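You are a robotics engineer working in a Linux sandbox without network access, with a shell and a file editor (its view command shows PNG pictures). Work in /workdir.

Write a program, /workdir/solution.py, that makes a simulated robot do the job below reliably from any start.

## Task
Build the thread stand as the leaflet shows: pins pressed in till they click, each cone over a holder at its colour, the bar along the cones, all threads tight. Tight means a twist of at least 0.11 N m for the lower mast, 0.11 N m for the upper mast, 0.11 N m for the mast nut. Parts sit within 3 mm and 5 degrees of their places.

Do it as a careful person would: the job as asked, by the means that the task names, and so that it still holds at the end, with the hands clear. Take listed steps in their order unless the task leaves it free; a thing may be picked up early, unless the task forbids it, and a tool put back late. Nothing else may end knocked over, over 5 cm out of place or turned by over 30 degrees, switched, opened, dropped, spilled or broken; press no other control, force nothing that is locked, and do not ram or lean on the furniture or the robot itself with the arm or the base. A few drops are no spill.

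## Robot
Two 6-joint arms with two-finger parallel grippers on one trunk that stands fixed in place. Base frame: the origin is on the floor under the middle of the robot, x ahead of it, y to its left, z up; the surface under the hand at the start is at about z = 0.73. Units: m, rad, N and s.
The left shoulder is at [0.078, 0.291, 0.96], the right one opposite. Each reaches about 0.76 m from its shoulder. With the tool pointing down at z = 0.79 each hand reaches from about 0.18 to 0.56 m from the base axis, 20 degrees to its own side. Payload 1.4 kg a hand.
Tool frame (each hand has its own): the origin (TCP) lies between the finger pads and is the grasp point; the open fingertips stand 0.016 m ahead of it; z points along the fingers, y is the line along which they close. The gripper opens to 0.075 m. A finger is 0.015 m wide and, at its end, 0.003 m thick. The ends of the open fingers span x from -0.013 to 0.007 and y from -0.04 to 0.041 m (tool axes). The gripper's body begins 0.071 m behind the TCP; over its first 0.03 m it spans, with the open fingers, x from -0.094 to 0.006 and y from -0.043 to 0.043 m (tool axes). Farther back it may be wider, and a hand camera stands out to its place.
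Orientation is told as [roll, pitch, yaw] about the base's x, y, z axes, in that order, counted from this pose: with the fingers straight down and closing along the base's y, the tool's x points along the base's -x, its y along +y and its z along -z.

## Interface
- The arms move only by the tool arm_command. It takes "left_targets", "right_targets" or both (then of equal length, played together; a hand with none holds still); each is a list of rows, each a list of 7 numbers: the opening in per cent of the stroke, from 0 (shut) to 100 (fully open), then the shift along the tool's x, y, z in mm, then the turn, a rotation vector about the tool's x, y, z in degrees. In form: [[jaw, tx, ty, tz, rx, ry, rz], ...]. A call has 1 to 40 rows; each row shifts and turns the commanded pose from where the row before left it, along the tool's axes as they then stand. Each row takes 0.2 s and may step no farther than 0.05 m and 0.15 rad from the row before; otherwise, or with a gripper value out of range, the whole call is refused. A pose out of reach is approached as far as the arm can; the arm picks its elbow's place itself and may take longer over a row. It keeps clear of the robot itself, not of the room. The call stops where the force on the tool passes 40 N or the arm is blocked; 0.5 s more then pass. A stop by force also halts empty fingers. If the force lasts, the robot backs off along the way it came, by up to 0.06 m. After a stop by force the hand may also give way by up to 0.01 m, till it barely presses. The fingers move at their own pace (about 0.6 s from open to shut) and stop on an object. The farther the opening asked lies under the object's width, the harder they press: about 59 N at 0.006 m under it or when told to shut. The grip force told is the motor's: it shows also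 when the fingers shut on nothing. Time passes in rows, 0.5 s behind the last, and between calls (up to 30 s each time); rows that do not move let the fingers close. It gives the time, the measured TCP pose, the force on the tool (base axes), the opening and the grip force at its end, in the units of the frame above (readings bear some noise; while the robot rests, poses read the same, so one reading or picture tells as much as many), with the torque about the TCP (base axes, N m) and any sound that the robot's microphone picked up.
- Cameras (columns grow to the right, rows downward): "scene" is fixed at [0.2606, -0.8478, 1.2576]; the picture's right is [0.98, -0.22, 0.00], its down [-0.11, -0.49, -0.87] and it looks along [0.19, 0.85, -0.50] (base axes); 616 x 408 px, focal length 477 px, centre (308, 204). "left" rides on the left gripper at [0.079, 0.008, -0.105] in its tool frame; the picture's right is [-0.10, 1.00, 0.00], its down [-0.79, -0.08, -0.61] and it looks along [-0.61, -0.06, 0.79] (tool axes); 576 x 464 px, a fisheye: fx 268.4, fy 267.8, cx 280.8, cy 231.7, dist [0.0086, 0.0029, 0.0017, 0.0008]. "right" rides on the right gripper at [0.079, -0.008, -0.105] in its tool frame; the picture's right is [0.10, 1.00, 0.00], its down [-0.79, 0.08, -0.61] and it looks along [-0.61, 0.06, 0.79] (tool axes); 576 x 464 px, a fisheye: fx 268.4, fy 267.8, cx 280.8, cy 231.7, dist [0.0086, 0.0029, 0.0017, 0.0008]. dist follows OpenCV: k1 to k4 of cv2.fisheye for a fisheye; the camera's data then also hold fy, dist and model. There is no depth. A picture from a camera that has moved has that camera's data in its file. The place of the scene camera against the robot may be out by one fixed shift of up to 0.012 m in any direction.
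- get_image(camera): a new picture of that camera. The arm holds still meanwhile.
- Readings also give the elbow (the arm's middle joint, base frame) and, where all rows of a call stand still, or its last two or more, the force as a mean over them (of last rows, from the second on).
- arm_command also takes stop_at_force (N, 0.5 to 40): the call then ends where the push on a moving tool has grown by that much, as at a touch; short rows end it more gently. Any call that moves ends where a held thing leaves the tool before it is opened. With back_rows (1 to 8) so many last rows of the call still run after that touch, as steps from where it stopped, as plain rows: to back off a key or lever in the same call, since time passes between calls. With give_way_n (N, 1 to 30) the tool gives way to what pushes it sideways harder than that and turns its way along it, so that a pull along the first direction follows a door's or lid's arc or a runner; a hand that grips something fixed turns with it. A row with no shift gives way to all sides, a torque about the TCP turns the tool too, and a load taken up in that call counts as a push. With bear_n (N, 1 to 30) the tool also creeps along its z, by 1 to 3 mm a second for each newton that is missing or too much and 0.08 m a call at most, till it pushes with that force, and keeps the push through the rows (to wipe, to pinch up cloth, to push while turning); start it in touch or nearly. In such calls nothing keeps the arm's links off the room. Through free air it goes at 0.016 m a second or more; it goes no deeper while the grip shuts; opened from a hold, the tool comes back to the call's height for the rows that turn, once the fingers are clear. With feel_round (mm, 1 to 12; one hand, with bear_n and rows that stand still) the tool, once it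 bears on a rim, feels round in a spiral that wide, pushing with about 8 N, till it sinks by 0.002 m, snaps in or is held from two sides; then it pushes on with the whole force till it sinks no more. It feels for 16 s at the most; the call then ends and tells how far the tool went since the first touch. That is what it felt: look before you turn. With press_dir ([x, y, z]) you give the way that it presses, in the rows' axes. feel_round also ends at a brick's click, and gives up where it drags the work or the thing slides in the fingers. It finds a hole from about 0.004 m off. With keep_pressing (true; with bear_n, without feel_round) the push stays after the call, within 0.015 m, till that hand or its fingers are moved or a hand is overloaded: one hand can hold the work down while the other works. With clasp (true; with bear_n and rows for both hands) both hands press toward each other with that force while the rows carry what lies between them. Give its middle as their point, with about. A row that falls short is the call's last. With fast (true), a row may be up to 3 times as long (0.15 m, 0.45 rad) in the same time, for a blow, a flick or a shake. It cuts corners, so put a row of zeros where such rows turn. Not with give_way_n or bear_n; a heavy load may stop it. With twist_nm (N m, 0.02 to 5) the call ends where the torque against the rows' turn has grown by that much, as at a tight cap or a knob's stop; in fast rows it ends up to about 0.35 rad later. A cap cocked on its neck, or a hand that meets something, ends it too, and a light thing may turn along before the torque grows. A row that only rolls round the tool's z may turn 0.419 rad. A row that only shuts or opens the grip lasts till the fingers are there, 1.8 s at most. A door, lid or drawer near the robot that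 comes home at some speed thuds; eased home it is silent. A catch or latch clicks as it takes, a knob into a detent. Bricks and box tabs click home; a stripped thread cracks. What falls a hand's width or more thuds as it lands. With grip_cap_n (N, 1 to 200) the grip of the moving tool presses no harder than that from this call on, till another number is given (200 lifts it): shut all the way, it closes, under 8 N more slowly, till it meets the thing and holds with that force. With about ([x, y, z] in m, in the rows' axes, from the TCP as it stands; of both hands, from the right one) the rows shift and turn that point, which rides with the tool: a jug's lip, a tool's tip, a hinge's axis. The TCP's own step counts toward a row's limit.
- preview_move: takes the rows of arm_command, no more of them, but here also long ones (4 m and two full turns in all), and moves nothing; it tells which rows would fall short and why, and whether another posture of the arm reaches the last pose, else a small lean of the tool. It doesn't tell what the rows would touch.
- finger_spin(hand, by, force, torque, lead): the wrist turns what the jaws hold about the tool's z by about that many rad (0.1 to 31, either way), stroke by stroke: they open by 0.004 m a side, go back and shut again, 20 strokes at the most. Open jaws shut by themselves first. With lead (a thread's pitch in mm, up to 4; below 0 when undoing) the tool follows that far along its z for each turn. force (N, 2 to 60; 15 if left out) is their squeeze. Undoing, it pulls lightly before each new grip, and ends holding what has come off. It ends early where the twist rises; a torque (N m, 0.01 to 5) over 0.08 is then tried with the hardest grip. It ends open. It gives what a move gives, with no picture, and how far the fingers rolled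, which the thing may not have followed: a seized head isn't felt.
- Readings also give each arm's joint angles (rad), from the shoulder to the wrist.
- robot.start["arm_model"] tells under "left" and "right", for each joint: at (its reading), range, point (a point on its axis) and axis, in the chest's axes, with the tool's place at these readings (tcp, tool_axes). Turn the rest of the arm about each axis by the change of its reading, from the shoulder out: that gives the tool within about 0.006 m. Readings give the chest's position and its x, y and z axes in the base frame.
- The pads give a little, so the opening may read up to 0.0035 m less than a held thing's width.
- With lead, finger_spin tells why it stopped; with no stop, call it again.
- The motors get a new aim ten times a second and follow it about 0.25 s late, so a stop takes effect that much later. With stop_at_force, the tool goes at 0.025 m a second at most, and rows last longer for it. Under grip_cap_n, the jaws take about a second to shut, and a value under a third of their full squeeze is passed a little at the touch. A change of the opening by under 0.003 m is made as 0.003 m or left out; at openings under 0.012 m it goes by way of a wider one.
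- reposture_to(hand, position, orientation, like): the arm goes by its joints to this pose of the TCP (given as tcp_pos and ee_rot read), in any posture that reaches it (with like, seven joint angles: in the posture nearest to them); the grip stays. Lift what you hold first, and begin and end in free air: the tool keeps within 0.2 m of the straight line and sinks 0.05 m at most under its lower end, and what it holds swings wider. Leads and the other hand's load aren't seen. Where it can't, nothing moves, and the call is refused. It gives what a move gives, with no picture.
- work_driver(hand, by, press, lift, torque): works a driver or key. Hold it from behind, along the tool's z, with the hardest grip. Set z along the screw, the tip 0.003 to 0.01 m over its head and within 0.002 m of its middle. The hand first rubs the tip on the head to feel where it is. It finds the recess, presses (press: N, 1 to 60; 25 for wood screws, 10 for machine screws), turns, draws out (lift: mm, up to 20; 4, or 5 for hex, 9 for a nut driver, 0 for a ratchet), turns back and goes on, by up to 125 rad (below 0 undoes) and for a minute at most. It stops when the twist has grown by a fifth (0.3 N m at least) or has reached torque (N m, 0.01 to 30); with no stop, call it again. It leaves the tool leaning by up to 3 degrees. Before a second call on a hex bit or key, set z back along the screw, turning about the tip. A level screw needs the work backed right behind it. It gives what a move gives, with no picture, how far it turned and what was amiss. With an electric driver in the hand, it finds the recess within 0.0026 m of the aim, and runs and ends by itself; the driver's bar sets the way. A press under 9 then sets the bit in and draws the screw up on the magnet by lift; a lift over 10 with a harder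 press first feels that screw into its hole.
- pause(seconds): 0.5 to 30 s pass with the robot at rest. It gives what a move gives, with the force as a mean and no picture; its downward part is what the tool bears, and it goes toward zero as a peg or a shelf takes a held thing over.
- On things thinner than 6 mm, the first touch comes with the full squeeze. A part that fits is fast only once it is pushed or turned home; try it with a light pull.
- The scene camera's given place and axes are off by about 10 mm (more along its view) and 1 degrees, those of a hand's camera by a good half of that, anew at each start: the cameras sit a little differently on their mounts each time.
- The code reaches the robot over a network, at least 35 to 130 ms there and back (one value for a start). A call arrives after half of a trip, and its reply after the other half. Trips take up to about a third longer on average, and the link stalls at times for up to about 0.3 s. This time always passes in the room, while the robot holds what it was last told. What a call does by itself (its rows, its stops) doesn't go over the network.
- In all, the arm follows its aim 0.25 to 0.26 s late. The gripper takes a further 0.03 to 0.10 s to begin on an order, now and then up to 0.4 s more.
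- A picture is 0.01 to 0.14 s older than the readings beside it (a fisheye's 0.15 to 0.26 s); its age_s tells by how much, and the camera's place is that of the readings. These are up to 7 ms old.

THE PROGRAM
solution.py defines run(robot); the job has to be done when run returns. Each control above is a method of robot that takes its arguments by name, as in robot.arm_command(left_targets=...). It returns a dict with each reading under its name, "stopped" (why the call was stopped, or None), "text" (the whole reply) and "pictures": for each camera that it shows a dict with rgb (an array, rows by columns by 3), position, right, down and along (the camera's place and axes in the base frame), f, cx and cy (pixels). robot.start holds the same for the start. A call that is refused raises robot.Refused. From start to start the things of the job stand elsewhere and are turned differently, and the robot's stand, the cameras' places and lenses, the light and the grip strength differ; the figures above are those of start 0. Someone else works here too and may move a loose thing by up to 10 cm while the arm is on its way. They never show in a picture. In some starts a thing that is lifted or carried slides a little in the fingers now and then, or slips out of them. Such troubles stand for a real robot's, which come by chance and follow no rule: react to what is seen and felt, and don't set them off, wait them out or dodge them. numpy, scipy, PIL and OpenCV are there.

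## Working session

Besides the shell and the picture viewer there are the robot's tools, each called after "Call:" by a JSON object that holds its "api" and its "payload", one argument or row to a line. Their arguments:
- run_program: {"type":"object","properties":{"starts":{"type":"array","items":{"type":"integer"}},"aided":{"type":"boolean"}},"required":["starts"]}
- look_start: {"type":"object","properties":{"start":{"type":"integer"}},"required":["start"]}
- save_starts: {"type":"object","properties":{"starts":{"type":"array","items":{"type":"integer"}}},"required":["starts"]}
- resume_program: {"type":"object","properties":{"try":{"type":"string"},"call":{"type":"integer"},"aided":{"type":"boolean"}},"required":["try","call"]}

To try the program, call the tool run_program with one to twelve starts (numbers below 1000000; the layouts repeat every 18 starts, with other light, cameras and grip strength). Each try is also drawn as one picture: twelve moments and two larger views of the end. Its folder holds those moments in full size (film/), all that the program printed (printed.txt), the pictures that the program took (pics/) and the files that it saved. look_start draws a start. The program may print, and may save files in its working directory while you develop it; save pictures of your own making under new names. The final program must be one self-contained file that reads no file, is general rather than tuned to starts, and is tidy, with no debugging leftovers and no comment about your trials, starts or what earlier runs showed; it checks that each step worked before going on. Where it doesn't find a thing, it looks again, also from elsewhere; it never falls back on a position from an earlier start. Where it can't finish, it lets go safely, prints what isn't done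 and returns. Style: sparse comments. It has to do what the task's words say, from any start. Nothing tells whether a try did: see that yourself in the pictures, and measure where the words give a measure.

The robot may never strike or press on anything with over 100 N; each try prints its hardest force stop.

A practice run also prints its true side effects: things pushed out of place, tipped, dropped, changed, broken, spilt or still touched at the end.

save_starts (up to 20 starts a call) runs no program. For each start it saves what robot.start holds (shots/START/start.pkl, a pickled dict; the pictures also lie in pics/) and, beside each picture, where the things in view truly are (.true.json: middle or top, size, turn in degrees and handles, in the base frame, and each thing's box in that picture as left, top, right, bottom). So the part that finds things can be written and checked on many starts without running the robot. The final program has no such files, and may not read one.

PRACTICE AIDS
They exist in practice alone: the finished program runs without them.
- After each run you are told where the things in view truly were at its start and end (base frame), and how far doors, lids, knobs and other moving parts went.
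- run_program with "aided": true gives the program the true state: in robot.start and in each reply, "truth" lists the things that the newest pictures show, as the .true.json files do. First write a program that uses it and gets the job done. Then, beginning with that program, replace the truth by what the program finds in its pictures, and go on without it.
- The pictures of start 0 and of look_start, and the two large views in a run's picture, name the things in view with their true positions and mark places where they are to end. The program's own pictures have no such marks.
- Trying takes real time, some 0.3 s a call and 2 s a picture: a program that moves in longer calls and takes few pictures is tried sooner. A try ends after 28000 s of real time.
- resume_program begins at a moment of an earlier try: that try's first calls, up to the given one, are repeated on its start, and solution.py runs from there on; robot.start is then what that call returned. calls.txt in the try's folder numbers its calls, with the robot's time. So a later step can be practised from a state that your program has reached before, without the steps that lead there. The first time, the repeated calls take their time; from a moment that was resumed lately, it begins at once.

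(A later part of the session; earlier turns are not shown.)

```bash
cd /workdir; cat src/75_haul.py src/80_build.py; cat dev/aid.py dev/build.py
```

```text
# ---------------------------------------------------------------- bringing the base within reach

class Hauler(Handler):
    def stud(self, T=None):
        return tf(self.base.T if T is None else T, (0, AXIS_Y, BOSS))

    def site(self):
        """The pose within easy reach that the base is drawn to, the ground it sweeps, and what is in its way."""
        start, others = self.base.T, [t for t in self.things if t is not self.base]
        feet = [tf(t.T, t.shape.balls[:, :3]) * LEVEL + (TABLE + 0.01) * UP for t in others]
        owner = np.repeat(np.arange(len(others)), [len(X) for X in feet])
        feet, radii = np.vstack(feet), np.hstack([t.shape.balls[:, 3] for t in others])

        def awkward(T):
            return max(self.left.span(self.stud(T)) - 0.48, 0) + max(self.right.span(self.stud(T)) - 0.5, 0)

        best = (awkward(start) - 0.04, None, [], [])
        for x, y in itertools.product(np.arange(0.43, start[0, 3], 0.01), np.arange(-0.1, 0.101, 0.01)):
            T = flat(x, y, yaw_of(start))
            if awkward(T) >= best[0] or not self.on_table(tf(T, corners(-0.18, 0.18, -0.04, 0.04, 0)), -0.01).all():
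                continue
            sweep = [Thing("way", self.base.shape, start + s * (T - start)) for s in np.linspace(0.15, 1, 6)]
            touched = [others[k] for k in set(owner[Solids(sweep).distance(feet) - radii < 0.018])]
            cost = awkward(T) + 0.025 * len(touched) + 0.02 * norm((T - start)[:2, 3])
            if cost < best[0] and all(t.shape in (BAR, NUT, HOLDER, CONE) for t in touched):
                best = (cost, T, sweep, touched)
        return best[1:]

    def stud_grip(self, arm, way):
        """The best way to take the base by its stud and draw it along way: merit, grip and heading."""
        room, p = self.room(arm, [self.base], alone=True, width=0.03), self.stud()
        for tilt in TILTS:
            grip = inv(shift(0, 0, 0.0075) @ tool_pose((0, 0, 0), 0, tilt) @ shift(0, 0, -0.007))
            options = []
            for heading in arm.bearing(p) + np.arange(-45, 46, 15) * DEG:
                merits = [self.approach(room, grip, p + s * way, [heading], 0.035)[0] for s in (0, 0.5, 1)]
                options.append((min(merits), grip, heading))
            best = max(options, key=lambda option: option[0])
            if best[0] > 1.1 - tilt or tilt == TILTS[-1]:
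                return best

    def haul(self, arm, way):
        """Draws the base a short way by its stud, lifting some of its weight."""
        merit, grip, heading = self.stud_grip(arm, way)
        if merit == -np.inf:
            raise Trouble("the base is out of reach")
        self.rest(self.other(arm))
        arm.jaw = 0.03
        self.go(arm, arm.solve(hand_pose(grip, self.stud() + 0.035 * UP, heading)))
        view = self.look(arm)
        self.check_things(view)
        frame = self.sight(self.base, view)
        start, point = self.stud(frame), tf(grip, (0, 0, 0.0075))
        arm.slide(hand_pose(grip, start + 0.004 * UP, heading))
        arm.settle(hand_pose(grip, start, heading), 0.0012, upright=1)
        arm.set_jaw(0)
        pull, moved = 6.0, np.zeros(3)
        for _ in range(40):
            rest = way - moved
            if norm(rest) < 0.008 or not 0.004 < arm.width < 0.012:
                break
            step = unit(rest) * min(norm(rest), 0.015)
            ran = arm.bear(hand_pose(grip, start + moved + step, heading), point, pull * (unit(rest) + 0.7 * UP))
            before, moved = moved, (tf(arm.T @ grip, (0, 0, 0)) - start) * LEVEL
            pull = float(np.clip(pull + 1.5 * (1 - (moved - before) @ step / (step @ step)), 3, 17)) if ran else 6.0
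            dev_note(self, "pull %.1f" % pull, moved * 1000, (tf(arm.T @ grip, (0, 0, 0)) - start)[2] * 1000, arm.force, arm.width)  #dev
        arm.set_jaw(0.03)
        self.move_base(shift(*moved) @ frame)
        self.back_off(arm, 0.06)
        self.move_base(self.sight(self.base, self.look(arm)))

    def draw_in(self):
        """Clears the way and draws the base to where both hands can work on it."""
        T, sweep, in_way = self.site()
        dev_note(self, "site", T is not None and T[:3, 3], [t.name for t in in_way])  #dev
        if T is None:
            return
        for thing in in_way:
            if thing.shape is not BAR:
                self.set_aside(thing, lambda p: norm(p - thing.p), sweep)
        arms = sorted(self.arms, key=lambda arm: arm.span(self.stud()))
        bars = [t for t in in_way if t.shape is BAR]
        if bars and not any(arm.held for arm in arms):
            plans = [self.plan(bars, None, 0, [self.other(arm)]) for arm in arms]
            way = unit(self.stud(T) - self.stud()) * 0.03
            self.things.remove(bars[0])
            merits = [min(plan.merit, 0.5 + self.stud_grip(arm, way)[0]) for arm, plan in zip(arms, plans)]
            self.things.append(bars[0])
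            dev_note(self, "bar arms", merits, [p.merit for p in plans])  #dev
            if max(merits) == -np.inf:
                raise Trouble("the bar can't be lifted out of the base's way")
            self.pick(plans[int(np.argmax(merits))])
        arm = [arm for arm in arms if not arm.held][0]
        for _ in range(6):
            way = self.stud(T) - self.stud()
            if norm(way) > 0.015:
                self.haul(arm, way / math.ceil(norm(way) / 0.13))

    def park_bar(self):
        """Lays the bar down where it can be reached when the cones stand on the base."""
        bar = self.left.held or self.right.held
        if not bar:
            return
        coming = [Thing("cone", CONE, self.base.T @ shift(x, AXIS_Y, PLATE)) for x in STATIONS]
        coming.append(Thing("mast", LOWER, self.base.T @ shift(0, AXIS_Y, BOSS)))
        self.things += coming
        try:
            self.set_aside(bar, lambda p: norm(p - self.stud()), (), self.base.T @ shift(0, AXIS_Y, MAST_TOP), 0.041)
        finally:
            self.things = [t for t in self.things if t not in coming]


# ---------------------------------------------------------------- the job

# Where a part goes: its foot's place in the base's frame, the height at which it meets its mate, and the play there.
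Seat = namedtuple("Seat", "x z entry play")
PIN_FOOT = PLATE - 0.012


class Mating:
    """A held part at its mate. Heights count from origin, which lies on the mate's axis under the base."""

    def __init__(self, arm, origin, heading):
        self.arm, self.origin, self.heading, self.spot = arm, origin, heading, np.zeros(3)

    @property
    def foot(self):
        return self.arm.grip[:3, 3]

    @property
    def place(self):
        return tf(self.arm.T, self.foot) - self.origin

    def at(self, z):
        return hand_pose(self.arm.grip, self.origin + self.spot + z * UP, self.heading)

    def press(self, z, force):
        self.arm.bear(self.at(z), self.foot, -force * UP)


class Builder(Hauler):
    turned = 0.0

    def sight_seat(self, arm, seat, heading):
        """Looks at the held part and at the stand."""
        view = self.look(arm)
        self.regard_held(arm, view)
        self.cover(view)
        frame = self.sight(self.base, view)
        if arm.held.shape is BAR:
            heading += wrap(yaw_of(frame) - heading, math.pi)
        return Mating(arm, tf(frame, (seat.x, AXIS_Y, seat.entry)) - seat.entry * UP, heading)

    def offer(self, arm, seat):
        """Brings the held part onto its mate, trying the likeliest spots in turn till it sinks."""
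        thing, over = arm.held, seat.entry - seat.z + 0.015
        goal, force = self.base.T @ shift(seat.x, AXIS_Y, seat.z), 6.5 if arm.held.shape is PIN else 4.3
        heading = self.placing(arm, thing, arm.grip, goal, over)[1]
        if heading is None:
            self.set_aside(thing, self.handy, (), goal, over)
            raise Trouble(f"the {thing.name} has to be taken anew")
        axes = rotv([0, 0, heading])[:, :2]
        peek = axes[:, 1] * 0.035 * (thing.shape is BAR) * (1 if arm is self.right else -1)
        self.rest(self.other(arm))
        self.go(arm, arm.solve(hand_pose(arm.grip, goal[:3, 3] + over * UP + peek, heading)))

        grid = np.mgrid[-0.007:0.0071:0.0005, -0.005:0.0051:0.0005].reshape(2, -1).T
        chance = np.exp(-0.5 * ((grid / (0.002, 0.0012)) ** 2).sum(1))
        catch = 1 / (1 + (norm(grid[:, None] - grid, axis=-1) / seat.play) ** 6)
        aim, drift, sunk = np.zeros(2), np.array([-0.0005, 0]), seat.entry - 0.003
        for attempt in range(12):
            if attempt % 4 == 0:
                mating = self.sight_seat(arm, seat, heading)
            mating.spot = axes @ (aim - drift)
            if attempt == 0:
                arm.slide(mating.at(seat.entry + 0.009))
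            arm.slide(mating.at(seat.entry + 0.0035))
            arm.settle(mating.at(seat.entry + 0.0025), min(0.4 * seat.play, 0.002), mating.foot, tries=4)
            arm.slide(mating.at(seat.entry - 0.002), 0.002, learn=False)
            for push in (0.6 * force, force):
                if mating.place[2] > sunk:
                    mating.press(sunk, push)
            there, mating.spot = mating.place @ axes, mating.place * LEVEL
            dev_note(self, "peck", attempt, aim * 1000, there * 1000, (mating.place[2] - seat.entry) * 1000, arm.force[2])  #dev
            if mating.place[2] < sunk:
                return mating
            chance *= 1 - 0.85 * catch[norm(grid - there, axis=1).argmin()]
            drift += 0.3 * (there - aim)
            aim = grid[(catch @ chance).argmax()]
            arm.slide(mating.at(seat.entry + (0.012 if attempt % 4 == 3 else 0.005)), learn=False)
        raise Trouble(f"the {thing.name} doesn't find its place")

    def handy(self, p):
        return max(arm.span(p) for arm in self.arms)

    def on_mate(self, thing, seat):
        x, y, z = tf(inv(self.base.T), thing.p)
        return math.hypot(x - seat.x, y - AXIS_Y) < 0.006 + seat.play and seat.z - 0.005 < z < seat.entry - 0.003

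    def bring(self, name, seat):
        """Gets a part of this name into a hand and onto its mate."""
        goal, rise = self.base.T @ shift(seat.x, AXIS_Y, seat.z), seat.entry - seat.z + 0.015
        for arm in self.arms:
            if arm.held and arm.held.name == name:
                return self.offer(arm, seat)
            if arm.held:
                self.set_aside(arm.held, self.handy)
        parts = self.loose(name)
        if not parts:
            raise Trouble(f"the {name} isn't in sight")
        begun = [t for t in parts if self.on_mate(t, seat)]
        plan = self.plan(begun or parts, goal, rise)
        dev_note(self, "plan", plan.merit, plan.arm and (plan.arm.name, plan.thing.name, lean_of(plan.grip @ pose(DOWN)), plan.heading))  #dev
        if plan.merit < 0.3 and not begun and parts[0].shape not in FAST:
            part = max(parts, key=lambda t: self.plan([t], None, 0).merit)
            self.set_aside(part, self.handy, (), goal, rise)
            plan = self.plan([part], goal, rise)
        if plan.arm is None:
            raise Trouble(f"the {name} can't be taken to its place")
        if not begun:
            self.turned = 0.0
            self.pick(plan)
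            return self.offer(plan.arm, seat)
        self.grasp(plan)
        if plan.thing.shape in (CONE, BAR):
            plan.arm.slide(raised(plan.arm.T, 0.005), 0.004, learn=False)
            return self.sight_seat(plan.arm, seat, plan.heading)
        return Mating(plan.arm, plan.thing.p * LEVEL + TABLE * UP, plan.heading)

    def press_in(self, mating):
        for force in (9, 12, 14, 16, 18, 21, 24):
            mating.press(mating.place[2] - 0.002, force)
            dev_note(self, "press", force, mating.place * 1000, mating.arm.force)  #dev
            if "snap" in mating.arm.text or "click" in mating.arm.text:
                return
        raise Trouble("a pin doesn't click in")

    def screw_on(self, mating, seat):
        """Turns the held part clockwise, stroke by stroke, till it is tight. Ends with the fingers open round it."""
        arm, thing = mating.arm, mating.arm.held
        thread, gape = THREADED[thing.shape], HOLDS[thing.shape].across + 0.018
        mating.press(seat.z + thread, 4)
        dev_note(self, "on thread", (mating.place[2] - seat.z) * 1000)  #dev
        p, grip, before = mating.origin + mating.place, arm.grip @ shift(0, 0, -0.002 * (thing.shape is NUT)), self.turned
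        first, last = self.swing(self.room_at(arm, thing, p, alone=False, width=gape), grip, p)
        middle, stops = (first + last) / 2, 0

        def heading():
            return middle + wrap(yaw_of(arm.T @ grip) - middle)

        def arc(end, sink):
            begin = heading()
            return arm.postures([hand_pose(grip, p - sink * UP, h)
                                 for h in np.linspace(begin, end, int(abs(end - begin) / 0.12) + 2)[1:]])

        while stops < 2:
            if self.turned - before > thread / PITCH + 2.5:
                raise Trouble(f"the {thing.name} doesn't get tight")
            begin, sink = heading(), min(self.turned * PITCH, thread) - min(before * PITCH, thread)
            ran = arm.follow(arc(last, sink + 0.002 * (thing.shape is NUT and self.turned == before)), 0.03,
                             push=(grip[:3, 3], -1.0 * UP), twist_nm=TWIST)
            stroke = begin - heading()
            self.turned += max(stroke, 0) / (2 * math.pi)
            stops = 0 if ran or "torque grew" not in arm.text else stops + 1 if stroke < 0.35 else 1
            if not ran or self.turned - before < 0.6: dev_note(self, "stroke %.2f %.2f" % (stroke, self.turned), ran, arm.moment, arm.force, (tf(arm.T @ grip, (0, 0, 0)) - p) * 1000)  #dev
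            arm.set_jaw(gape)
            back = [first, max(middle + 0.25, min(heading(), first)), middle][stops]
            arm.follow(arc(back, sink), 0.04)
            if stops < 2:
                arm.settle(hand_pose(grip, p - sink * UP, back), 0.003 if thing.shape is NUT else 0.004, tries=2, upright=1)
                arm.set_jaw(0)
        if self.turned < thread / PITCH - 1.2:
            raise Trouble(f"the {thing.name} jams on its thread")

    def let_down(self, mating, seat):
        arm = mating.arm
        if arm.held.shape is CONE:
            mating.spot = np.zeros(3)
        arm.slide(mating.at(seat.z + 0.004), 0.006, learn=False)
        if arm.held.shape is CONE:
            arm.settle(mating.at(seat.z + 0.002), 0.0007, mating.foot, tries=4)
        for force in (2, 4):
            if force == 2 or mating.place[2] > seat.z + 0.002:
                mating.press(seat.z - 0.001, force)
            dev_note(self, "down", (mating.place - seat.z * UP) * 1000, arm.force)  #dev

    def examine(self, thing, view, seat):
        """How well a part shows at its seat, and how far it is off: along the table and turned."""
        frame = self.refit(self.base, view, 0.002, 0.01)
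        T = (frame.T if frame.score > 0.3 else self.base.T) @ seat
        cov = level_spread(T, 0.002, 0.0003, 0.003, 0.05)
        fit = Fit([view], [thing], T, cov + camera_doubt(view, T, 0.0003, 0.001))
        off = untwist(inv(T) @ fit.T)
        dev_fit(self, "left %.2f %s" % (frame.score, off * MM), thing, view, fit)  #dev
        return fit.score, off

    def mount(self, name, seat):
        """One step of the leaflet."""
        shape, place = KINDS[name].shape, shift(seat.x, AXIS_Y, seat.z)
        if any(t.name == name and t.seat is not None and np.allclose(t.seat, place) for t in self.things):
            return
        self.pending = name, seat
        for tries_left in (2, 1, 0):
            mating = self.bring(name, seat)
            arm, thing = mating.arm, mating.arm.held
            if shape is PIN:
                self.press_in(mating)
            elif shape in THREADED:
                self.screw_on(mating, seat)
            else:
                self.let_down(mating, seat)
            self.release(arm)
            thing.T = self.base.T @ place
            self.base.shape.filled |= {k for k, x in enumerate(STATIONS) if x == seat.x}
            score, off = self.examine(thing, self.look(arm), place)
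            if score < 0.25 or shape is HOLDER and norm(off[:2]) > 0.004:
                raise Trouble(f"the {name} isn't seen in its place")
            if not tries_left or not (shape is CONE and norm(off[:2]) > 0.0018 or shape is BAR and abs(off[5]) > 2 * DEG):
                break
            thing.T = thing.T @ flat(off[0], off[1], off[5], 0)
        thing.seat, self.pending = place, None
        self.move_base(self.base.T)

    def steps(self):
        """The leaflet's steps in their order; in each row the places farthest from the parts come first."""
        leftward = sorted(range(4), key=lambda k: tf(self.base.T, (STATIONS[k], 0, 0))[1])
        pin_top = PIN_FOOT + PIN.height
        return [*(("spool pin", Seat(STATIONS[k], PIN_FOOT, PLATE, 0.0016)) for k in leftward),
                ("lower mast", Seat(0, BOSS, BOSS + 0.012, 0.0022)),
                ("upper mast", Seat(0, MAST_JOINT, MAST_JOINT + 0.012, 0.0022)),
                *(("cone holder", Seat(STATIONS[k], PLATE, pin_top, 0.0018)) for k in leftward),
                *((f"{self.base.shape.order[k]} thread cone", Seat(STATIONS[k], PLATE, pin_top, 0.006))
                  for k in leftward[::-1]),
                ("thread guide bar", Seat(0, MAST_TOP, MAST_TOP + 0.026, 0.0014)),
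                ("mast nut", Seat(0, MAST_TOP + 0.012, MAST_TOP + 0.026, 0.0022))]

    def stand_back(self):
        """Gets the hands out of whatever they were doing; a part that isn't on its mate stays in its hand."""
        for arm in self.arms:
            if arm.held:
                arm.held.T = arm.T @ arm.grip
            if arm.held and (arm.jaw or self.pending and self.on_mate(arm.held, self.pending[1])):
                self.release(arm)
            elif self.room(arm).clearance(arm.q)[0] < 0.02:
                if not arm.held and arm.jaw < 0.02:
                    arm.set_jaw(min(arm.width + 0.02, STROKE))
                self.back_off(arm, 0.05)

    def persist(self, action, *arguments):
        """Does a step; after any trouble it stands back, looks at everything anew and tries again."""
        for attempt in range(6):
            try:
                if attempt:
                    self.stand_back()
                    if self.ground is not None:
                        self.take_stock()
                return action(*arguments)
            except Trouble as trouble:
                print(f"Trouble: {trouble}.")
                dev_trouble(self)  #dev
        raise Trouble("trying again didn't help")

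    def get_bearings(self):
        self.find_base()
        self.calibrate(6, 3)
        self.take_stock()

    def finish(self):
        self.stand_back()
        for arm in self.arms:
            if arm.held:
                self.set_aside(arm.held, lambda p: norm(p - arm.T[:3, 3]))
        for arm in self.arms:
            self.rest(arm)

    def build(self):
        """Gives the parts that could not be fitted."""
        todo = None
        try:
            self.persist(self.get_bearings)
            dev_mark(self, "bearings")  #dev
            self.persist(self.draw_in)
            self.persist(self.park_bar)
            dev_mark(self, "drawn")  #dev
            self.persist(self.calibrate, 5, 1.5)
            self.persist(self.take_stock)
            todo = self.steps()
            while todo:
                dev_mark(self, "s%d" % (16 - len(todo)), todo[0][0])  #dev
                self.persist(self.mount, *todo[0])
                todo.pop(0)
        except Trouble as trouble:
            print(f"Giving up: {trouble}.")
        try:
            self.finish()
        except Trouble as trouble:
            print(f"The hands are not at rest: {trouble}.")
        return ["all parts"] if todo is None else [name for name, _ in todo]


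def run(robot):
    robot = Proxy(robot)  #dev
    left = Builder(robot).build()
    print("Not fitted: " + ", ".join(left) + "." if left else "The thread stand is built.")
import pickle, os, time, sys
np.set_printoptions(precision=2,suppress=True,linewidth=200)
MM=np.r_[[1e3]*3,[1/DEG]*3]
class Proxy:
    """counts calls, keeps the truth"""
    def __init__(s,robot,n=0): s.r=robot; s.n=n; s.start=robot.start; s.Refused=robot.Refused; s.truth=robot.start.get('truth',[]); s.last=None; s.known={}
    def __getattr__(s,k):
        f=getattr(s.r,k)
        def g(**kw):
            s.n+=1; d=f(**kw); s.last=d
            with open('log.txt','a') as fh: fh.write(f"#{s.n} {k} "+str({a:(b if not a.endswith('targets') else len(b)) for a,b in kw.items()})+' '+(extra(d['text']) if k!='get_image' else '')+'\n')
            if (d.get('stopped') and 'torque grew' not in d['text']) or 'out of reach' in d['text']: print('#',s.n,extra(d['text'])[:260])
            if d.get('pictures'):
                s.truth=d.get('truth',[]); names={t['name'] for t in s.truth}
                s.known.update({(t['name'],tuple(t['centre'])):t for t in s.truth})
            if 'heard' in d['text'] and 'snap' not in d['text']: print('#',s.n,extra(d['text'])[:260])
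            return d
        return g
def extra(text):
    keep=[l for l in text.split('\n') if not l.startswith(('left_','right_','chest','clock','left joints','right joints','stops so far'))]
    return ' | '.join(keep)
SH={'spool pin':PIN,'lower mast':LOWER,'upper mast':UPPER,'cone holder':HOLDER,'thread guide bar':BAR}
def truth_things(start):
    import json
    out=[]
    for t in start:
        n=t['name']; sh=CONE if 'thread cone' in n else Base() if 'base' in n else SH.get(n)
        if sh is None: continue
        out.append(Thing(n,sh,flat(*t['centre'][:2],t['yaw']*DEG,t['foot_top_z'][0])))
    return out
def aided_world(w,layout=None):
    w.things=truth_things(layout or w.robot.start['truth'])
    w.base=[t for t in w.things if 'base' in t.name][0]; w.base.shape.order=COLOURS
    P=np.array([t.p for t in w.things if t.shape is PIN]); d=P[P[:,1].argmax()]-P[P[:,1].argmin()]
    w.things.append(Thing('pin rack',PIN_RACK,flat(*P.mean(0)[:2],math.atan2(d[1],d[0]))))
    P=np.array([t.p for t in w.things if t.shape in(LOWER,UPPER)]); d=P[1]-P[0]
    w.things.append(Thing('mast rack',MAST_RACK,flat(*P.mean(0)[:2],math.atan2(d[1],d[0]))))
    w.things.append(Thing('leaflet',Block(.1,.3,0,.22),flat(w.base.p[0]+.22,w.base.p[1]+.02)))
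def regauge(w,B0):
    G=w.base.T@inv(B0); w.gauge=G
    for t in w.things:
        if t is not w.base: t.T=G@t.T
def overlay(view,items,name,scale=3,crop=None):
    im=cv2.resize(np.clip(view.img*1.3,0,255).astype(np.uint8)[...,::-1],None,fx=scale,fy=scale,interpolation=cv2.INTER_CUBIC)
    for k,s in enumerate(items):
        for u,v in s.uv: cv2.circle(im,(int((u+.5)*scale),int((v+.5)*scale)),1,[(0,255,0),(0,0,255),(255,0,255),(0,255,255)][k%4],-1)
    if crop is not None:
        u,v=view.project(np.array(crop)); u=int(np.clip(u*scale,288,im.shape[1]-288)); v=int(np.clip(v*scale,232,im.shape[0]-232)); im=im[v-232:v+232,u-288:u+288]
    cv2.imwrite(name,im)
def checkpoint(w,name):
    r=w.robot; w.robot=None
    for a in w.arms: a.robot=None
    ims=[]
    class P(pickle.Pickler):
        def persistent_id(s,o):
            if isinstance(o,(Lathe,Tinted)):
                for k,v in globals().items():
                    if v is o: return 'G'+k
            if isinstance(o,np.ndarray) and o.size>100000 and o.dtype!=np.uint8: return 'N'
            if isinstance(o,type) and o.__name__ in globals() and globals()[o.__name__] is o and o.__module__==Thing.__module__: return 'G'+o.__name__
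    with open(name+'.ck','wb') as f: P(f).dump((w.__dict__,r.n))
    w.robot=r
    for a in w.arms: a.robot=r
    print('checkpoint',name,'call',r.n,'real %.0f cpu %.0f'%(time.time()-T00,time.process_time()))
def restore(robot,path,cls):
    class U(pickle.Unpickler):
        def persistent_load(s,i): return None if i=='N' else globals()[i[1:]]
    d,n=U(open(path,'rb')).load(); w=cls.__new__(cls); w.__dict__.update(d); w.robot=Proxy(robot,n)
    for a in w.arms: a.robot=w.robot
    for s in w.sightings: revive(s.view)
    return w
def true_of(w,name,near):
    L=[t for t in w.robot.truth if t['name']==name]
    if not L: return None
    return min(L,key=lambda t:norm(np.array(t['centre'])-near))
def st(a,tag): print(tag,'#',a.robot.n,a.T[:3,3]*1e3,'F',a.force,'w %.1f %.0f'%(a.width*1e3,a.squeeze),extra(a.text)[:200] if not a.stopped else '')

T00=time.time(); OVER=True
def fmt(x):
    if isinstance(x,(float,np.floating)): return '%.2f'%x
    return str(x)
def dev_note(w,*a): print('  #%d'%w.robot.n,*map(fmt,a))
def dev_fit(w,tag,thing,view,fit):
    tr=[t for t in w.robot.truth if t['name']==thing.name]
    tr=min(tr,key=lambda t:norm(np.array(t['centre'])-thing.p)) if tr else None
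    print('  #%d'%w.robot.n,tag,thing.name,untwist(inv(thing.T)@fit.T)*MM,'score %.2f n %d share %.2f'%(fit.score,fit.count,fit.share),tr and (tr['centre'][:2],tr['foot_top_z'][0],tr['yaw'],tr['tilt']) or '')
    if OVER:
        os.makedirs('o',exist_ok=True); overlay(view,fit.sights(fit.T),'o/%03d_%s.jpg'%(w.robot.n,tag.split()[0]),2)
def hull_of(things):
    P=np.vstack([tf(t.T,t.shape.balls[:,:3])[:,:2] for t in things]); return cv2.convexHull(P.astype(np.float32))
def dev_steps(w,first=0,last=99):
    for k,step in enumerate(w.steps()):
        if first<=k<=last:
            dev_mark(w,f's{k}',step[0]); w.persist(w.mount,*step)
def dev_mark(w,name,*a):
    print('\nMARK',name,*a,'t=%.0f'%(w.robot.last or {}).get('clock',0),end=' ')
    S=w.sightings
    if name[0]=='s': w.sightings=[]
    checkpoint(w,name); w.sightings=S
def dev_trouble(w):
    import traceback
    print('   at',' < '.join('%s:%d'%(f.name,f.lineno) for f in traceback.extract_tb(sys.exc_info()[2])[::-1]),'#',w.robot.n)
    w.robot.get_image(camera='scene')
    print('   truth',[(t['name'],t['centre'],t['tilt']) for t in w.robot.truth if t['tilt']>2])
def revive(v):
    rows, cols = np.indices(v.rgb.shape[:2])
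    v.inside = np.hypot(cols - v.c[0], rows - v.c[1]) < 280
    v.inside[:3] = v.inside[-3:] = v.inside[:, :3] = v.inside[:, -3:] = False
    gain = 170 / max(np.percentile(v.rgb[v.inside], 90), 30)
    v.img = cv2.GaussianBlur(v.rgb.astype(np.float32) * np.float32(gain), (0, 0), 0.6); v.slopes={}; v.tinted=None
def dump(obj,name):
    class P(pickle.Pickler):
        def persistent_id(s,o):
            if isinstance(o,(Lathe,Tinted)):
                for k,v in globals().items():
                    if v is o: return 'G'+k
            if isinstance(o,Proxy) or isinstance(o,np.ndarray) and o.size>100000 and o.dtype!=np.uint8: return 'N'
            if isinstance(o,type) and o.__name__ in globals() and globals()[o.__name__] is o and o.__module__==Thing.__module__: return 'G'+o.__name__
    with open(name,'wb') as f: P(f).dump(obj)
def undump(path):
    class U(pickle.Unpickler):
        def persistent_load(s,i): return None if i=='N' else globals()[i[1:]]
    return U(open(path,'rb')).load()
def dev_found(w,thing,score):
    tr=[t for t in getattr(w.robot,'known',{}).values() if t['name']==thing.name]
    e=min([norm(np.array(t['centre'][:2])-thing.p[:2]) for t in tr]+[9.999])
    print('   ',thing.name[:9],'%.2f'%score,thing.p*1e3//1,'%.0f'%(e*1e3),end=';')
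import sys,glob
parts=sorted(glob.glob('/workdir/src/*.py'))
txt=''.join(open(p).read() for p in parts).rstrip()+'\n'
if len(sys.argv)==1: txt=''.join(l for l in txt.splitlines(True) if not l.rstrip().endswith('#dev'))
for extra in sys.argv[1:]: txt+='\n\n'+open('/workdir/dev/'+extra).read()
open('/workdir/solution.py','w').write(txt); compile(txt,'solution.py','exec')
```

```bash
cd /workdir; python3 dev/build.py aid.py
```

```text
(no output)
```

Call:
{"api": "run_program", "payload": {
  "starts": [37,48],
  "aided": true
}}

```text
start 37: the program ran to its end; ended at 1516 s after 760 calls; force stops 0; side effects: none; picture: runs/028_start37/film.png
truly, at the start (base frame, m): cone stand base middle [0.573, -0.108, 0.749], turned -111.0 degrees; cone holder middle [0.427, 0.403, 0.748], turned -145.0 degrees; brown thread cone middle [0.496, -0.491, 0.785], turned 34.0 degrees; cone holder middle [0.352, 0.305, 0.748], turned 179.0 degrees; blue thread cone middle [0.336, -0.23, 0.785], turned -135.0 degrees; cone holder middle [0.386, 0.181, 0.748], turned -84.0 degrees; black thread cone middle [0.43, -0.385, 0.785], turned 168.0 degrees; cone holder middle [0.366, 0.099, 0.748], turned 7.0 degrees; red thread cone middle [0.331, -0.43, 0.785], turned -6.0 degrees; thread guide bar middle [0.415, -0.163, 0.736], turned -87.0 degrees; spool pin middle [0.465, 0.307, 0.776], turned -5.0 degrees; spool pin middle [0.461, 0.263, 0.776], turned -5.0 degrees; spool pin middle [0.457, 0.219, 0.776], turned -5.0 degrees; spool pin middle [0.453, 0.175, 0.776], turned -5.0 degrees; lower mast middle [0.667, 0.216, 0.807], turned 14.0 degrees; upper mast middle [0.681, 0.157, 0.804], turned 14.0 degrees
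truly, at the end (base frame, m): cone stand base middle [0.437, -0.074, 0.749], turned -116.0 degrees; brown thread cone middle [0.507, 0.054, 0.804], turned 95.0 degrees; blue thread cone middle [0.471, -0.019, 0.804], turned -115.0 degrees; cone holder middle [0.415, -0.135, 0.767], turned -69.0 degrees; black thread cone middle [0.414, -0.137, 0.804], turned -124.0 degrees; cone holder middle [0.38, -0.207, 0.767], turned -28.0 degrees; red thread cone middle [0.38, -0.209, 0.804], turned 36.0 degrees; thread guide bar middle [0.443, -0.077, 0.963], turned -115.0 degrees; spool pin middle [0.415, -0.135, 0.777], turned -45.0 degrees; spool pin middle [0.38, -0.207, 0.777], turned -45.0 degrees; lower mast middle [0.443, -0.076, 0.818], turned -21.0 degrees; upper mast middle [0.443, -0.076, 0.925], turned -12.0 degrees; mast nut middle [0.443, -0.076, 0.98], turned -131.0 degrees; pin block middle [0.458, 0.241, 0.744], turned -96.0 degrees
[0.38, -0.208], 0.829, 36.0, 1)
  #631 sight cone stand base [ 1.7  -0.37 -0.3  -0.06 -0.05 -0.07] score 0.69 n 269 share 0.78 ([0.437, -0.074], 0.73, -116.0, 0)
  #634 peck 0 [0. 0.] [0.   0.41] -3.22 1.40
  #638 down [-0.11  0.16  0.85] [ 0.8 -0.7  2.8]
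  #638 down [-0.11  0.16  0.85] [ 0.8 -0.7  2.8]
  #641 left 0.65 [ 1.01  1.   -0.07  0.08  0.01 -0.03] red thread cone [ 1.26 -0.02 -0.07 -0.04  0.06  0.1 ] score 0.57 n 172 share 1.00 ([0.38, -0.209], 0.749, 36.0, 0)

MARK s14 thread guide bar t=0 checkpoint s14 call 641 real 822 cpu 51
  #641 plan 1.47 ('right', 'thread guide bar', 0.3500000000000001, 0.7875627943097627)
  #643 sight thread guide bar [-0.7   2.65  0.31  0.07 -0.08  0.41] score 0.73 n 183 share 0.87 ([0.572, -0.127], 0.73, -135.0, 0)
  #649 gripped 16.90 56.10 [-0.38 -0.67 -1.1  -0.14 -0.53  0.05]
  #652 held thread guide bar [-0.61 -0.15 -0.48  0.    0.15 -0.14] score 0.63 n 83 share 0.40 ([0.414, -0.063], 0.994, -116.0, 1)
  #652 sight cone stand base [-0.24 -0.95  0.14 -0.03  0.04 -0.08] score 0.70 n 218 share 1.00 ([0.437, -0.074], 0.73, -116.0, 0)
  #660 peck 0 [0. 0.] [-1.48  1.83] -7.85 2.60
  #662 down [-1.96  0.04 -0.93] [4.2 2.5 4.7]
  #662 down [-1.96  0.04 -0.93] [4.2 2.5 4.7]
  #665 left 0.53 [ 0.18 -0.95  0.07 -0.03  0.1  -0.24] thread guide bar [ 0.92 -2.47 -0.07 -0.05  0.1  -0.04] score 0.63 n 180 share 0.86 ([0.442, -0.077], 0.957, -116.0, 0)

MARK s15 mast nut t=0 checkpoint s15 call 665 real 861 cpu 52
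  #665 plan 1.52 ('right', 'mast nut', 0.4999999999999999, np.float64(-0.11091501388206344))
  #667 sight mast nut [-3.44 -0.4  -0.22 -0.01  0.03 -0.  ] score 0.55 n 55 share 1.00 
  #670 gripped 26.60 56.10 [ 0.97 -0.31 -0.79  0.05 -0.14 -0.23]
  #673 held mast nut [ 4.14 -0.09  0.93 -0.    3.1  -0.  ] score 0.74 n 26 share 0.47 
  #673 sight cone stand base [-0.03 -0.81 -0.1  -0.03 -0.01 -0.11] score 0.69 n 252 share 0.64 ([0.437, -0.074], 0.73, -116.0, 0)
  #680 peck 0 [0. 0.] [-1.69  0.08] -4.47 1.70
  #681 on thread 6.13
  #682 stroke 1.20 0.19 True [ 0.13 -0.02  0.08] [-5.8 -7.2 -3.3] [ 1.41  0.08 -1.75]
  #686 stroke 2.31 0.56 True [-0.07 -0.05  0.11] [-5.  -5.9 -0.7] [ 2.66 -1.89 -1.12]
  #750 stroke 0.11 6.07 False [ 0.07  0.3  -0.23] [-6.4 -1.7 -0.4] [-0.45  1.24 -9.57]
  #754 stroke 0.09 6.09 False [ 0.14  0.18 -0.29] [-7.5 -2.7 -0.3] [-0.17 -0.56 -6.95]
  #759 left 0.67 [ 2.06 -0.68 -0.12 -0.    0.   -0.  ] mast nut [ 2.21 -2.96 -0.32 -0.08 -0.01  0.12] score 0.55 n 50 share 0.91 
The thread stand is built.

start 48: the program ran to its end; ended at 623 s after 368 calls; force stops 0; side effects: none; picture: runs/028_start48/film.png
truly, at the start (base frame, m): cone stand base middle [0.455, 0.005, 0.749], turned 95.0 degrees; cone holder middle [0.261, 0.479, 0.748], turned 17.0 degrees; brown thread cone middle [0.378, -0.368, 0.785], turned 78.0 degrees; cone holder middle [0.262, 0.305, 0.748], turned 122.0 degrees; blue thread cone middle [0.248, -0.215, 0.785], turned 0.0 degrees; cone holder middle [0.258, 0.226, 0.748], turned 122.0 degrees; black thread cone middle [0.5, -0.25, 0.785], turned 138.0 degrees; cone holder middle [0.302, 0.135, 0.748], turned -122.0 degrees; red thread cone middle [0.338, -0.467, 0.785], turned 128.0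 degrees; thread guide bar middle [0.321, -0.101, 0.736], turned -91.0 degrees; spool pin middle [0.337, 0.437, 0.776], turned 9.0 degrees; spool pin middle [0.344, 0.394, 0.776], turned 9.0 degrees; spool pin middle [0.351, 0.35, 0.776], turned 9.0 degrees; spool pin middle [0.358, 0.307, 0.776], turned 9.0 degrees; lower mast middle [0.489, 0.345, 0.807], turned 20.0 degrees; upper mast middle [0.51, 0.289, 0.804], turned 20.0 degrees
truly, at the end (base frame, m): cone stand base middle [0.455, 0.005, 0.749], turned 95.0 degrees; brown thread cone middle [0.378, -0.368, 0.785], turned 78.0 degrees; cone holder middle [0.262, 0.305, 0.748], turned 122.0 degrees; blue thread cone middle [0.248, -0.215, 0.785], turned 0.0 degrees; cone holder middle [0.258, 0.226, 0.748], turned 122.0 degrees; black thread cone middle [0.5, -0.25, 0.785], turned 138.0 degrees; cone holder middle [0.301, 0.135, 0.748], turned -124.0 degrees; red thread cone middle [0.338, -0.467, 0.785], turned 128.0 degrees; thread guide bar middle [0.321, -0.101, 0.736], turned -91.0 degrees; spool pin middle [0.359, 0.118, 0.744], turned -109.0 degrees; spool pin middle [0.443, 0.07, 0.777], turned -41.0 degrees; spool pin middle [0.454, -0.06, 0.777], turned -44.0 degrees; spool pin middle [0.461, -0.14, 0.777], turned -40.0 degrees; lower mast middle [0.489, 0.345, 0.807], turned 20.0 degrees; upper mast middle [0.51, 0.289, 0.804], turned 20.0 degrees; mast nut middle [0.216, 0.071, 0.741], turned -104.0 degrees
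black thr 0.74 [ 497. -250.  730.] 2;    red threa 0.77 [ 336. -469.  730.] 2;    thread gu 0.77 [ 318. -100.  730.] 3;    pin block 0.58 [344. 371. 730.] 2;    peg board 0.53 [498. 318. 730.] 2;    lower mas 0.83 [489. 349. 746.] 5;    cone hold 0.58 [300. 136. 730.] 2;    cone hold 0.71 [260. 306. 730.] 2;    cone hold 0.65 [255. 227. 730.] 2;    cone hold 0.64 [258. 478. 730.] 3;    mast nut 0.70 [213.  71. 730.] 3;  #334 missing ['upper mast']
  #342 base found 0.76 [-0.32 -0.51 -0.17  0.    0.03 -0.06]
    brown thr 0.79 [ 376. -368.  730.] 1;    blue thre 0.83 [ 245. -214.  730.] 3;    black thr 0.75 [ 498. -250.  730.] 2;    red threa 0.78 [ 336. -469.  730.] 2;    thread gu 0.81 [ 318. -100.  730.] 3;    pin block 0.58 [344. 373. 730.] 2;    peg board 0.52 [498. 318. 730.] 3;    lower mas 0.82 [489. 349. 746.] 5;    upper mas 0.55 [509. 290. 746.] 2;    cone hold 0.60 [300. 136. 730.] 2;    cone hold 0.63 [256. 227. 730.] 2;    cone hold 0.70 [260. 306. 730.] 2;    cone hold 0.64 [258. 478. 730.] 3;    mast nut 0.75 [213.  73. 730.] 4;  #342 missing []
  #345 held spool pin [-0.12  0.05 -0.16 -0.01  0.08  0.  ] score 0.81 n 39 share 0.56 ([0.432, 0.152], 0.774, -36.0, 2)
  #345 sight cone stand base [ 1.43  0.91  0.38 -0.1  -0.07 -0.05] score 0.70 n 428 share 0.91 ([0.455, 0.005], 0.73, 95.0, 0)
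  #352 peck 0 [0. 0.] [-0.89  0.34] -3.13 1.70
  #353 press 9 [-7.67  3.54  8.8 ] [1.6 0.5 6.6]
  #354 press 12 [-8.13  3.68  8.21] [ 2.  -0.8 14.2]
  #355 press 14 [-8.28  4.25  7.81] [ 0.1  0.2 15.9]
  #356 press 16 [-8.46  4.33  7.53] [-2.5  0.9 17.2]
  #357 press 18 [-8.71  4.4   7.32] [ 0.5 -0.1 19. ]
  #358 press 21 [-8.81  4.96  6.93] [-1.1  0.1 22.1]
  #359 press 24 [-11.59   6.03   5.02] [-1.7  0.  25.2]
Trouble: a pin doesn't click in.
   at press_in:1818 < mount:1889 < persist:1939 # 359
   truth [('spool pin', [0.424, 0.154, 0.789], 3)]
Giving up: trying again didn't help.
  #361 aside spool pin 1.30 1 (array([0.35, 0.18, 0.73]), 0.0, 'left')
  #363 held spool pin [-2.95 -0.21  3.91 -0.03 -1.82 -0.01] score 0.77 n 39 share 0.56 ([0.346, 0.177], 0.767, -37.0, 2)
  #368 sight spool pin [ -7.66 -31.42   0.06  -0.06   0.01  -0.03] score 0.19 n 70 share 1.00 ([0.359, 0.118], 0.729, -109.0, 75)
The hands are not at rest: the spool pin isn't where it was.
Not fitted: spool pin, lower mast, upper mast, cone holder, cone holder, cone holder, cone holder, red thread cone, black thread cone, blue thread cone, brown thread cone, thread guide bar, mast nut.
```

```bash
cd /workdir; grep -v "^    " runs/028_start48/printed.txt | cut -c1-220 | sed -n 1,140p
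```

```text
  #18 base l0.73/0.32 l0.74/0.36 l0.77/0.40 r0.78/0.41 r0.77/0.41 r0.66/0.34 r0.76/0.42
  #44 misfits [0.06 0.93 1.3  1.1  0.67 8.67 0.93 1.79 0.59 0.42 0.9  1.48 1.23 0.89 0.26 0.04 0.28 0.26 1.38]
  #62 base found 0.78 [-0.79 -0.96 -0.13  0.    0.03  0.03]

MARK bearings t=0 checkpoint bearings call 62 real 70 cpu 19
  #62 site False []

MARK drawn t=0 checkpoint drawn call 62 real 70 cpu 19
  #84 misfits [0.19 0.71 1.48 0.91 0.77 8.8  0.99 1.77 1.2  0.41 0.99 1.5  1.74 0.73 0.46 0.06 0.29 0.09 2.02 0.92 1.04 0.68 0.53 0.4  0.31 0.56 0.96 1.85 0.31]
  #102 base found 0.78 [ 0.25 -1.44 -1.01  0.01  0.04  0.08]

MARK s0 spool pin t=0 checkpoint s0 call 102 real 117 cpu 30
  #102 plan 1.69 ('left', 'spool pin', 0.6200000000000001, np.float64(0.03303291752488176))
  #105 sight spool pin [-1.09 -0.07  0.17 -0.02 -0.01 -0.01] score 0.66 n 60 share 0.86 ([0.358, 0.307], 0.736, 9.0, 0)
  #108 gripped 6.70 54.10 [-0.39 -0.07 -0.18  0.02  0.2  -0.09]
  #111 held spool pin [ 0.87 -0.15  0.63 -0.02 -0.3   0.  ] score 0.72 n 39 share 0.59 ([0.465, -0.135], 0.763, -40.0, 0)
  #111 sight cone stand base [-0.14  1.55  0.19 -0.01  0.03 -0.33] score 0.73 n 127 share 0.40 ([0.455, 0.005], 0.73, 95.0, 0)
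  #119 peck 0 [0. 0.] [-0.47  0.74] -4.17 2.20
  #120 press 9 [0.01 1.86 9.46] [ 3.3 -2.9  8.5]
  #121 press 12 [-0.55  2.3   7.07] [ 1.5 -1.4 12.6]
  #122 press 14 [-1.52  3.93  2.31] [-2.6  2.5 13.3]
  #125 left 0.78 [-0.26  0.28 -0.04 -0.03 -0.02  0.01] spool pin [-0.03  1.81  0.84 -0.06  0.04 -0.12] score 0.71 n 62 share 0.89 ([0.461, -0.14], 0.737, -40.0, 0)

MARK s1 spool pin t=0 checkpoint s1 call 125 real 140 cpu 31
  #125 plan 1.82 ('left', 'spool pin', 0.3500000000000001, np.float64(0.18096894421841125))
  #127 sight spool pin [-0.29 -0.26  0.19 -0.01  0.05 -0.  ] score 0.68 n 60 share 0.86 ([0.351, 0.35], 0.736, 9.0, 0)
  #130 gripped 6.60 53.80 [-0.81  0.14  0.11 -0.04 -0.19 -0.34]
  #133 held spool pin [ 1.42 -0.02  0.75  0.04 -0.46  0.  ] score 0.87 n 38 share 0.54 ([0.455, -0.06], 0.763, -44.0, 0)
  #133 sight cone stand base [-0.91  1.05 -0.07  0.05  0.09 -0.36] score 0.72 n 185 share 0.79 ([0.455, 0.005], 0.73, 95.0, 0)
  #141 peck 0 [0. 0.] [0.84 0.16] -0.81 7.10
  #145 peck 1 [-1.5  0. ] [-0.58  0.65] -3.58 1.80
  #146 press 9 [-0.13  1.73 11.14] [-2.8  2.5  6.7]
  #147 press 12 [-0.71  2.21  4.95] [-6.8  6.8  9.3]
  #150 left 0.78 [ 0.03 -0.17 -0.   -0.05 -0.04  0.02] spool pin [-0.95  0.81  0.22 -0.1   0.02 -0.17] score 0.74 n 62 share 0.89 ([0.454, -0.06], 0.737, -44.0, 0)

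MARK s2 spool pin t=0 checkpoint s2 call 150 real 163 cpu 32
  #150 plan 1.82 ('left', 'spool pin', 0.3500000000000001, np.float64(0.3276712775885398))
  #152 sight spool pin [ 0.2  -0.89  0.25 -0.03  0.07  0.  ] score 0.63 n 60 share 0.86 ([0.344, 0.394], 0.736, 9.0, 0)
  #155 gripped 6.70 54.30 [-1.   -0.12 -0.15 -0.06 -0.03 -0.31]
  #158 held spool pin [ 1.02 -0.13  0.67  0.01 -0.29  0.  ] score 0.94 n 38 share 0.54 ([0.445, 0.07], 0.763, -40.0, 0)
  #158 sight cone stand base [-0.15  1.19  0.29  0.05 -0.01 -0.18] score 0.72 n 364 share 0.86 ([0.455, 0.005], 0.73, 95.0, 0)
  #166 peck 0 [0. 0.] [-0.33  0.52] -3.30 3.20
  #167 press 9 [-0.24  1.02 11.22] [ 1.6 -1.1  8.1]
  #168 press 12 [-0.51  1.25  9.22] [-0.7  0.2 11.5]
  #169 press 14 [-0.87  1.48  5.04] [ 1.6 -2.1 13.5]
  #172 left 0.71 [-0.99 -1.09  0.06 -0.02 -0.04  0.01] spool pin [-1.14 -0.56  0.93 -0.07  0.06 -0.16] score 0.68 n 69 share 1.00 ([0.443, 0.07], 0.737, -41.0, 0)

MARK s3 spool pin t=0 checkpoint s3 call 172 real 188 cpu 32
  #172 plan 1.82 ('left', 'spool pin', 0.3500000000000001, np.float64(0.4698072789709867))
  #174 sight spool pin [ 0.05 -0.87  0.23 -0.04  0.07  0.  ] score 0.64 n 60 share 0.87 ([0.336, 0.437], 0.736, 9.0, 0)
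  #178 gripped 6.60 53.50 [ 1.14  0.24  0.25  0.    0.61 -0.24]
  #181 held spool pin [ 6.98 -0.13 -7.62 -0.03 -1.64 -0.  ] score 0.83 n 39 share 0.56 ([0.437, 0.149], 0.763, -39.0, 0)
  #181 sight cone stand base [-0.31  0.82  0.38 -0.09 -0.11 -0.16] score 0.71 n 421 share 0.93 ([0.455, 0.005], 0.73, 95.0, 0)
  #188 peck 0 [0. 0.] [-4.45  0.07] -6.96 1.70
  #189 press 9 [-6.59  3.49  9.47] [ 4.  -1.   9.8]
  #190 press 12 [-7.    3.14  8.99] [ 1.3 -0.3 13.3]
  #191 press 14 [-6.82  3.6   8.51] [ 0.2 -0.8 15.8]
  #192 press 16 [-7.04  3.69  8.22] [-0.8 -1.1 16.8]
  #193 press 18 [-7.31  4.33  7.94] [-1.3 -0.4 19.9]
  #194 press 21 [-8.    4.86  7.23] [-1.4  0.9 22.1]
  #195 press 24 [-10.52   5.56   5.62] [-0.2 -0.2 25. ]
Trouble: a pin doesn't click in.
   at press_in:1818 < mount:1889 < persist:1939 # 195
   truth []
  #206 base found 0.78 [-1.15  0.62 -0.36  0.01  0.02 -0.11]
  #214 base found 0.75 [-0.55 -0.07 -0.03 -0.01  0.05  0.01]
  #217 held spool pin [ 0.17 -0.01 -0.15 -0.01 -0.01 -0.  ] score 0.84 n 39 share 0.56 ([0.432, 0.151], 0.772, -38.0, 1)
  #217 sight cone stand base [ 1.52  0.52  0.32 -0.1  -0.08 -0.09] score 0.71 n 426 share 0.91 ([0.455, 0.005], 0.73, 95.0, 0)
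  #224 peck 0 [0. 0.] [-0.95  0.1 ] -3.82 0.50
  #225 press 9 [-5.45  3.04  9.33] [ 0.9 -2.   7.5]
  #226 press 12 [-5.51  3.64  8.66] [ 0.6 -1.5 14.3]
  #227 press 14 [-5.58  3.67  8.47] [ 1.6 -1.9 15.6]
  #228 press 16 [-5.74  3.77  8.27] [-1.  -1.  16.4]
  #229 press 18 [-5.91  3.84  8.08] [ 1.7 -1.  19.9]
  #230 press 21 [-6.87  4.71  6.99] [ 1.7  0.1 22. ]
  #231 press 24 [-9.14  5.61  5.58] [ 2.7 -1.3 24.9]
Trouble: a pin doesn't click in.
   at press_in:1818 < mount:1889 < persist:1939 # 231
   truth []
  #242 base found 0.78 [ 0.7   0.35 -0.07  0.02 -0.    0.05]
  #250 base found 0.75 [ 0.05 -0.82  0.01 -0.02 -0.   -0.15]
  #253 held spool pin [ 0.03  0.04 -0.15  0.    0.03  0.  ] score 0.81 n 39 share 0.56 ([0.434, 0.155], 0.772, -37.0, 2)
  #253 sight cone stand base [ 0.84  0.98 -0.04 -0.08 -0.11  0.06] score 0.72 n 423 share 0.91 ([0.455, 0.005], 0.73, 95.0, 0)
  #258 peck 0 [0. 0.] [-0.28 -0.4 ] -3.07 2.20
  #259 press 9 [-4.9   1.95  9.57] [-0.6 -0.8  6.8]
  #260 press 12 [-5.25  2.61  8.48] [ 0.6  0.  13.5]
  #261 press 14 [-5.52  2.72  8.1 ] [-4.2  2.2 15. ]
  #262 press 16 [-5.18  3.18  8.31] [ 0.5 -0.1 17.7]
  #263 press 18 [-5.67  2.9   7.92] [-0.6  1.6 19.2]
  #264 press 21 [-7.59  3.61  6.82] [ 0.8  0.2 22.1]
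  #265 press 24 [-8.12  4.29  6.11] [-2.9  1.2 24. ]
Trouble: a pin doesn't click in.
   at press_in:1818 < mount:1889 < persist:1939 # 265
   truth []
  #276 base found 0.78 [-0.07  0.43 -0.24  0.02  0.    0.14]
  #284 base found 0.75 [-0.16 -0.33 -0.18  0.01  0.02  0.01]
  #287 held spool pin [ 0.16 -0.06 -0.12 -0.01 -0.01 -0.  ] score 0.84 n 39 share 0.56 ([0.431, 0.152], 0.771, -36.0, 2)
  #287 sight cone stand base [ 1.03  0.68  0.37 -0.09 -0.09 -0.05] score 0.70 n 419 share 0.91 ([0.455, 0.005], 0.73, 95.0, 0)
  #291 peck 0 [0. 0.] [-6.22  1.01] -8.40 1.10
  #292 press 9 [-7.29  4.2   8.98] [ 2.4 -0.7 10.2]
  #293 press 12 [-7.28  5.    8.39] [ 2.7 -2.4 14.2]
  #294 press 14 [-7.67  5.18  8.09] [ 1.  -0.6 14.9]
  #295 press 16 [-7.76  5.75  7.8 ] [-1.9  0.9 16.6]
  #296 press 18 [-7.93  5.83  7.6 ] [-0.6 -0.2 17.9]
  #297 press 21 [-8.71  6.1   7.1 ] [-1.4 -0.5 21.6]
  #298 press 24 [-10.94   6.97   5.58] [-2.6  0.4 24. ]
Trouble: a pin doesn't click in.
   at press_in:1818 < mount:1889 < persist:1939 # 298
   truth []
  #309 base found 0.78 [ 0.15  0.54 -0.41  0.01  0.02  0.  ]
  #312 held spool pin [ 0.21 -0.02 -0.08  0.01 -0.04 -0.  ] score 0.80 n 39 share 0.56 ([0.431, 0.152], 0.771, -36.0, 2)
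  #312 sight cone stand base [ 0.61  0.64  0.54 -0.11 -0.02 -0.2 ] score 0.72 n 420 share 0.91 ([0.455, 0.005], 0.73, 95.0, 0)
  #316 peck 0 [0. 0.] [-6.25  0.57] -8.01 0.70
  #317 press 9 [-8.39  4.34  8.87] [ 1.3 -1.7  9.9]
  #318 press 12 [-8.66  4.94  8.47] [ 1.5 -1.2 12.7]
  #319 press 14 [-8.81  5.03  8.11] [ 1.  -1.2 13.8]
  #320 press 16 [-8.99  5.33  7.8 ] [ 1.2 -0.9 16.7]
  #321 press 18 [-9.01  5.87  7.42] [ 0.  -0.9 19.6]
  #322 press 21 [-10.1    6.32   6.7 ] [ 0.7 -0.4 22.2]
  #323 press 24 [-12.21   7.14   5.29] [-1.1  0.8 23.8]
Trouble: a pin doesn't click in.
   at press_in:1818 < mount:1889 < persist:1939 # 323
   truth []
  #334 base found 0.79 [-0.26 -0.06 -0.21  0.   -0.01 -0.  ]
  #342 base found 0.76 [-0.32 -0.51 -0.17  0.    0.03 -0.06]
  #345 held spool pin [-0.12  0.05 -0.16 -0.01  0.08  0.  ] score 0.81 n 39 share 0.56 ([0.432, 0.152], 0.774, -36.0, 2)
  #345 sight cone stand base [ 1.43  0.91  0.38 -0.1  -0.07 -0.05] score 0.70 n 428 share 0.91 ([0.455, 0.005], 0.73, 95.0, 0)
  #352 peck 0 [0. 0.] [-0.89  0.34] -3.13 1.70
  #353 press 9 [-7.67  3.54  8.8 ] [1.6 0.5 6.6]
  #354 press 12 [-8.13  3.68  8.21] [ 2.  -0.8 14.2]
  #355 press 14 [-8.28  4.25  7.81] [ 0.1  0.2 15.9]
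  #356 press 16 [-8.46  4.33  7.53] [-2.5  0.9 17.2]
  #357 press 18 [-8.71  4.4   7.32] [ 0.5 -0.1 19. ]
  #358 press 21 [-8.81  4.96  6.93] [-1.1  0.1 22.1]
  #359 press 24 [-11.59   6.03   5.02] [-1.7  0.  25.2]
Trouble: a pin doesn't click in.
   at press_in:1818 < mount:1889 < persist:1939 # 359
   truth [('spool pin', [0.424, 0.154, 0.789], 3)]
Giving up: trying again didn't help.
  #361 aside spool pin 1.30 1 (array([0.35, 0.18, 0.73]), 0.0, 'left')
```

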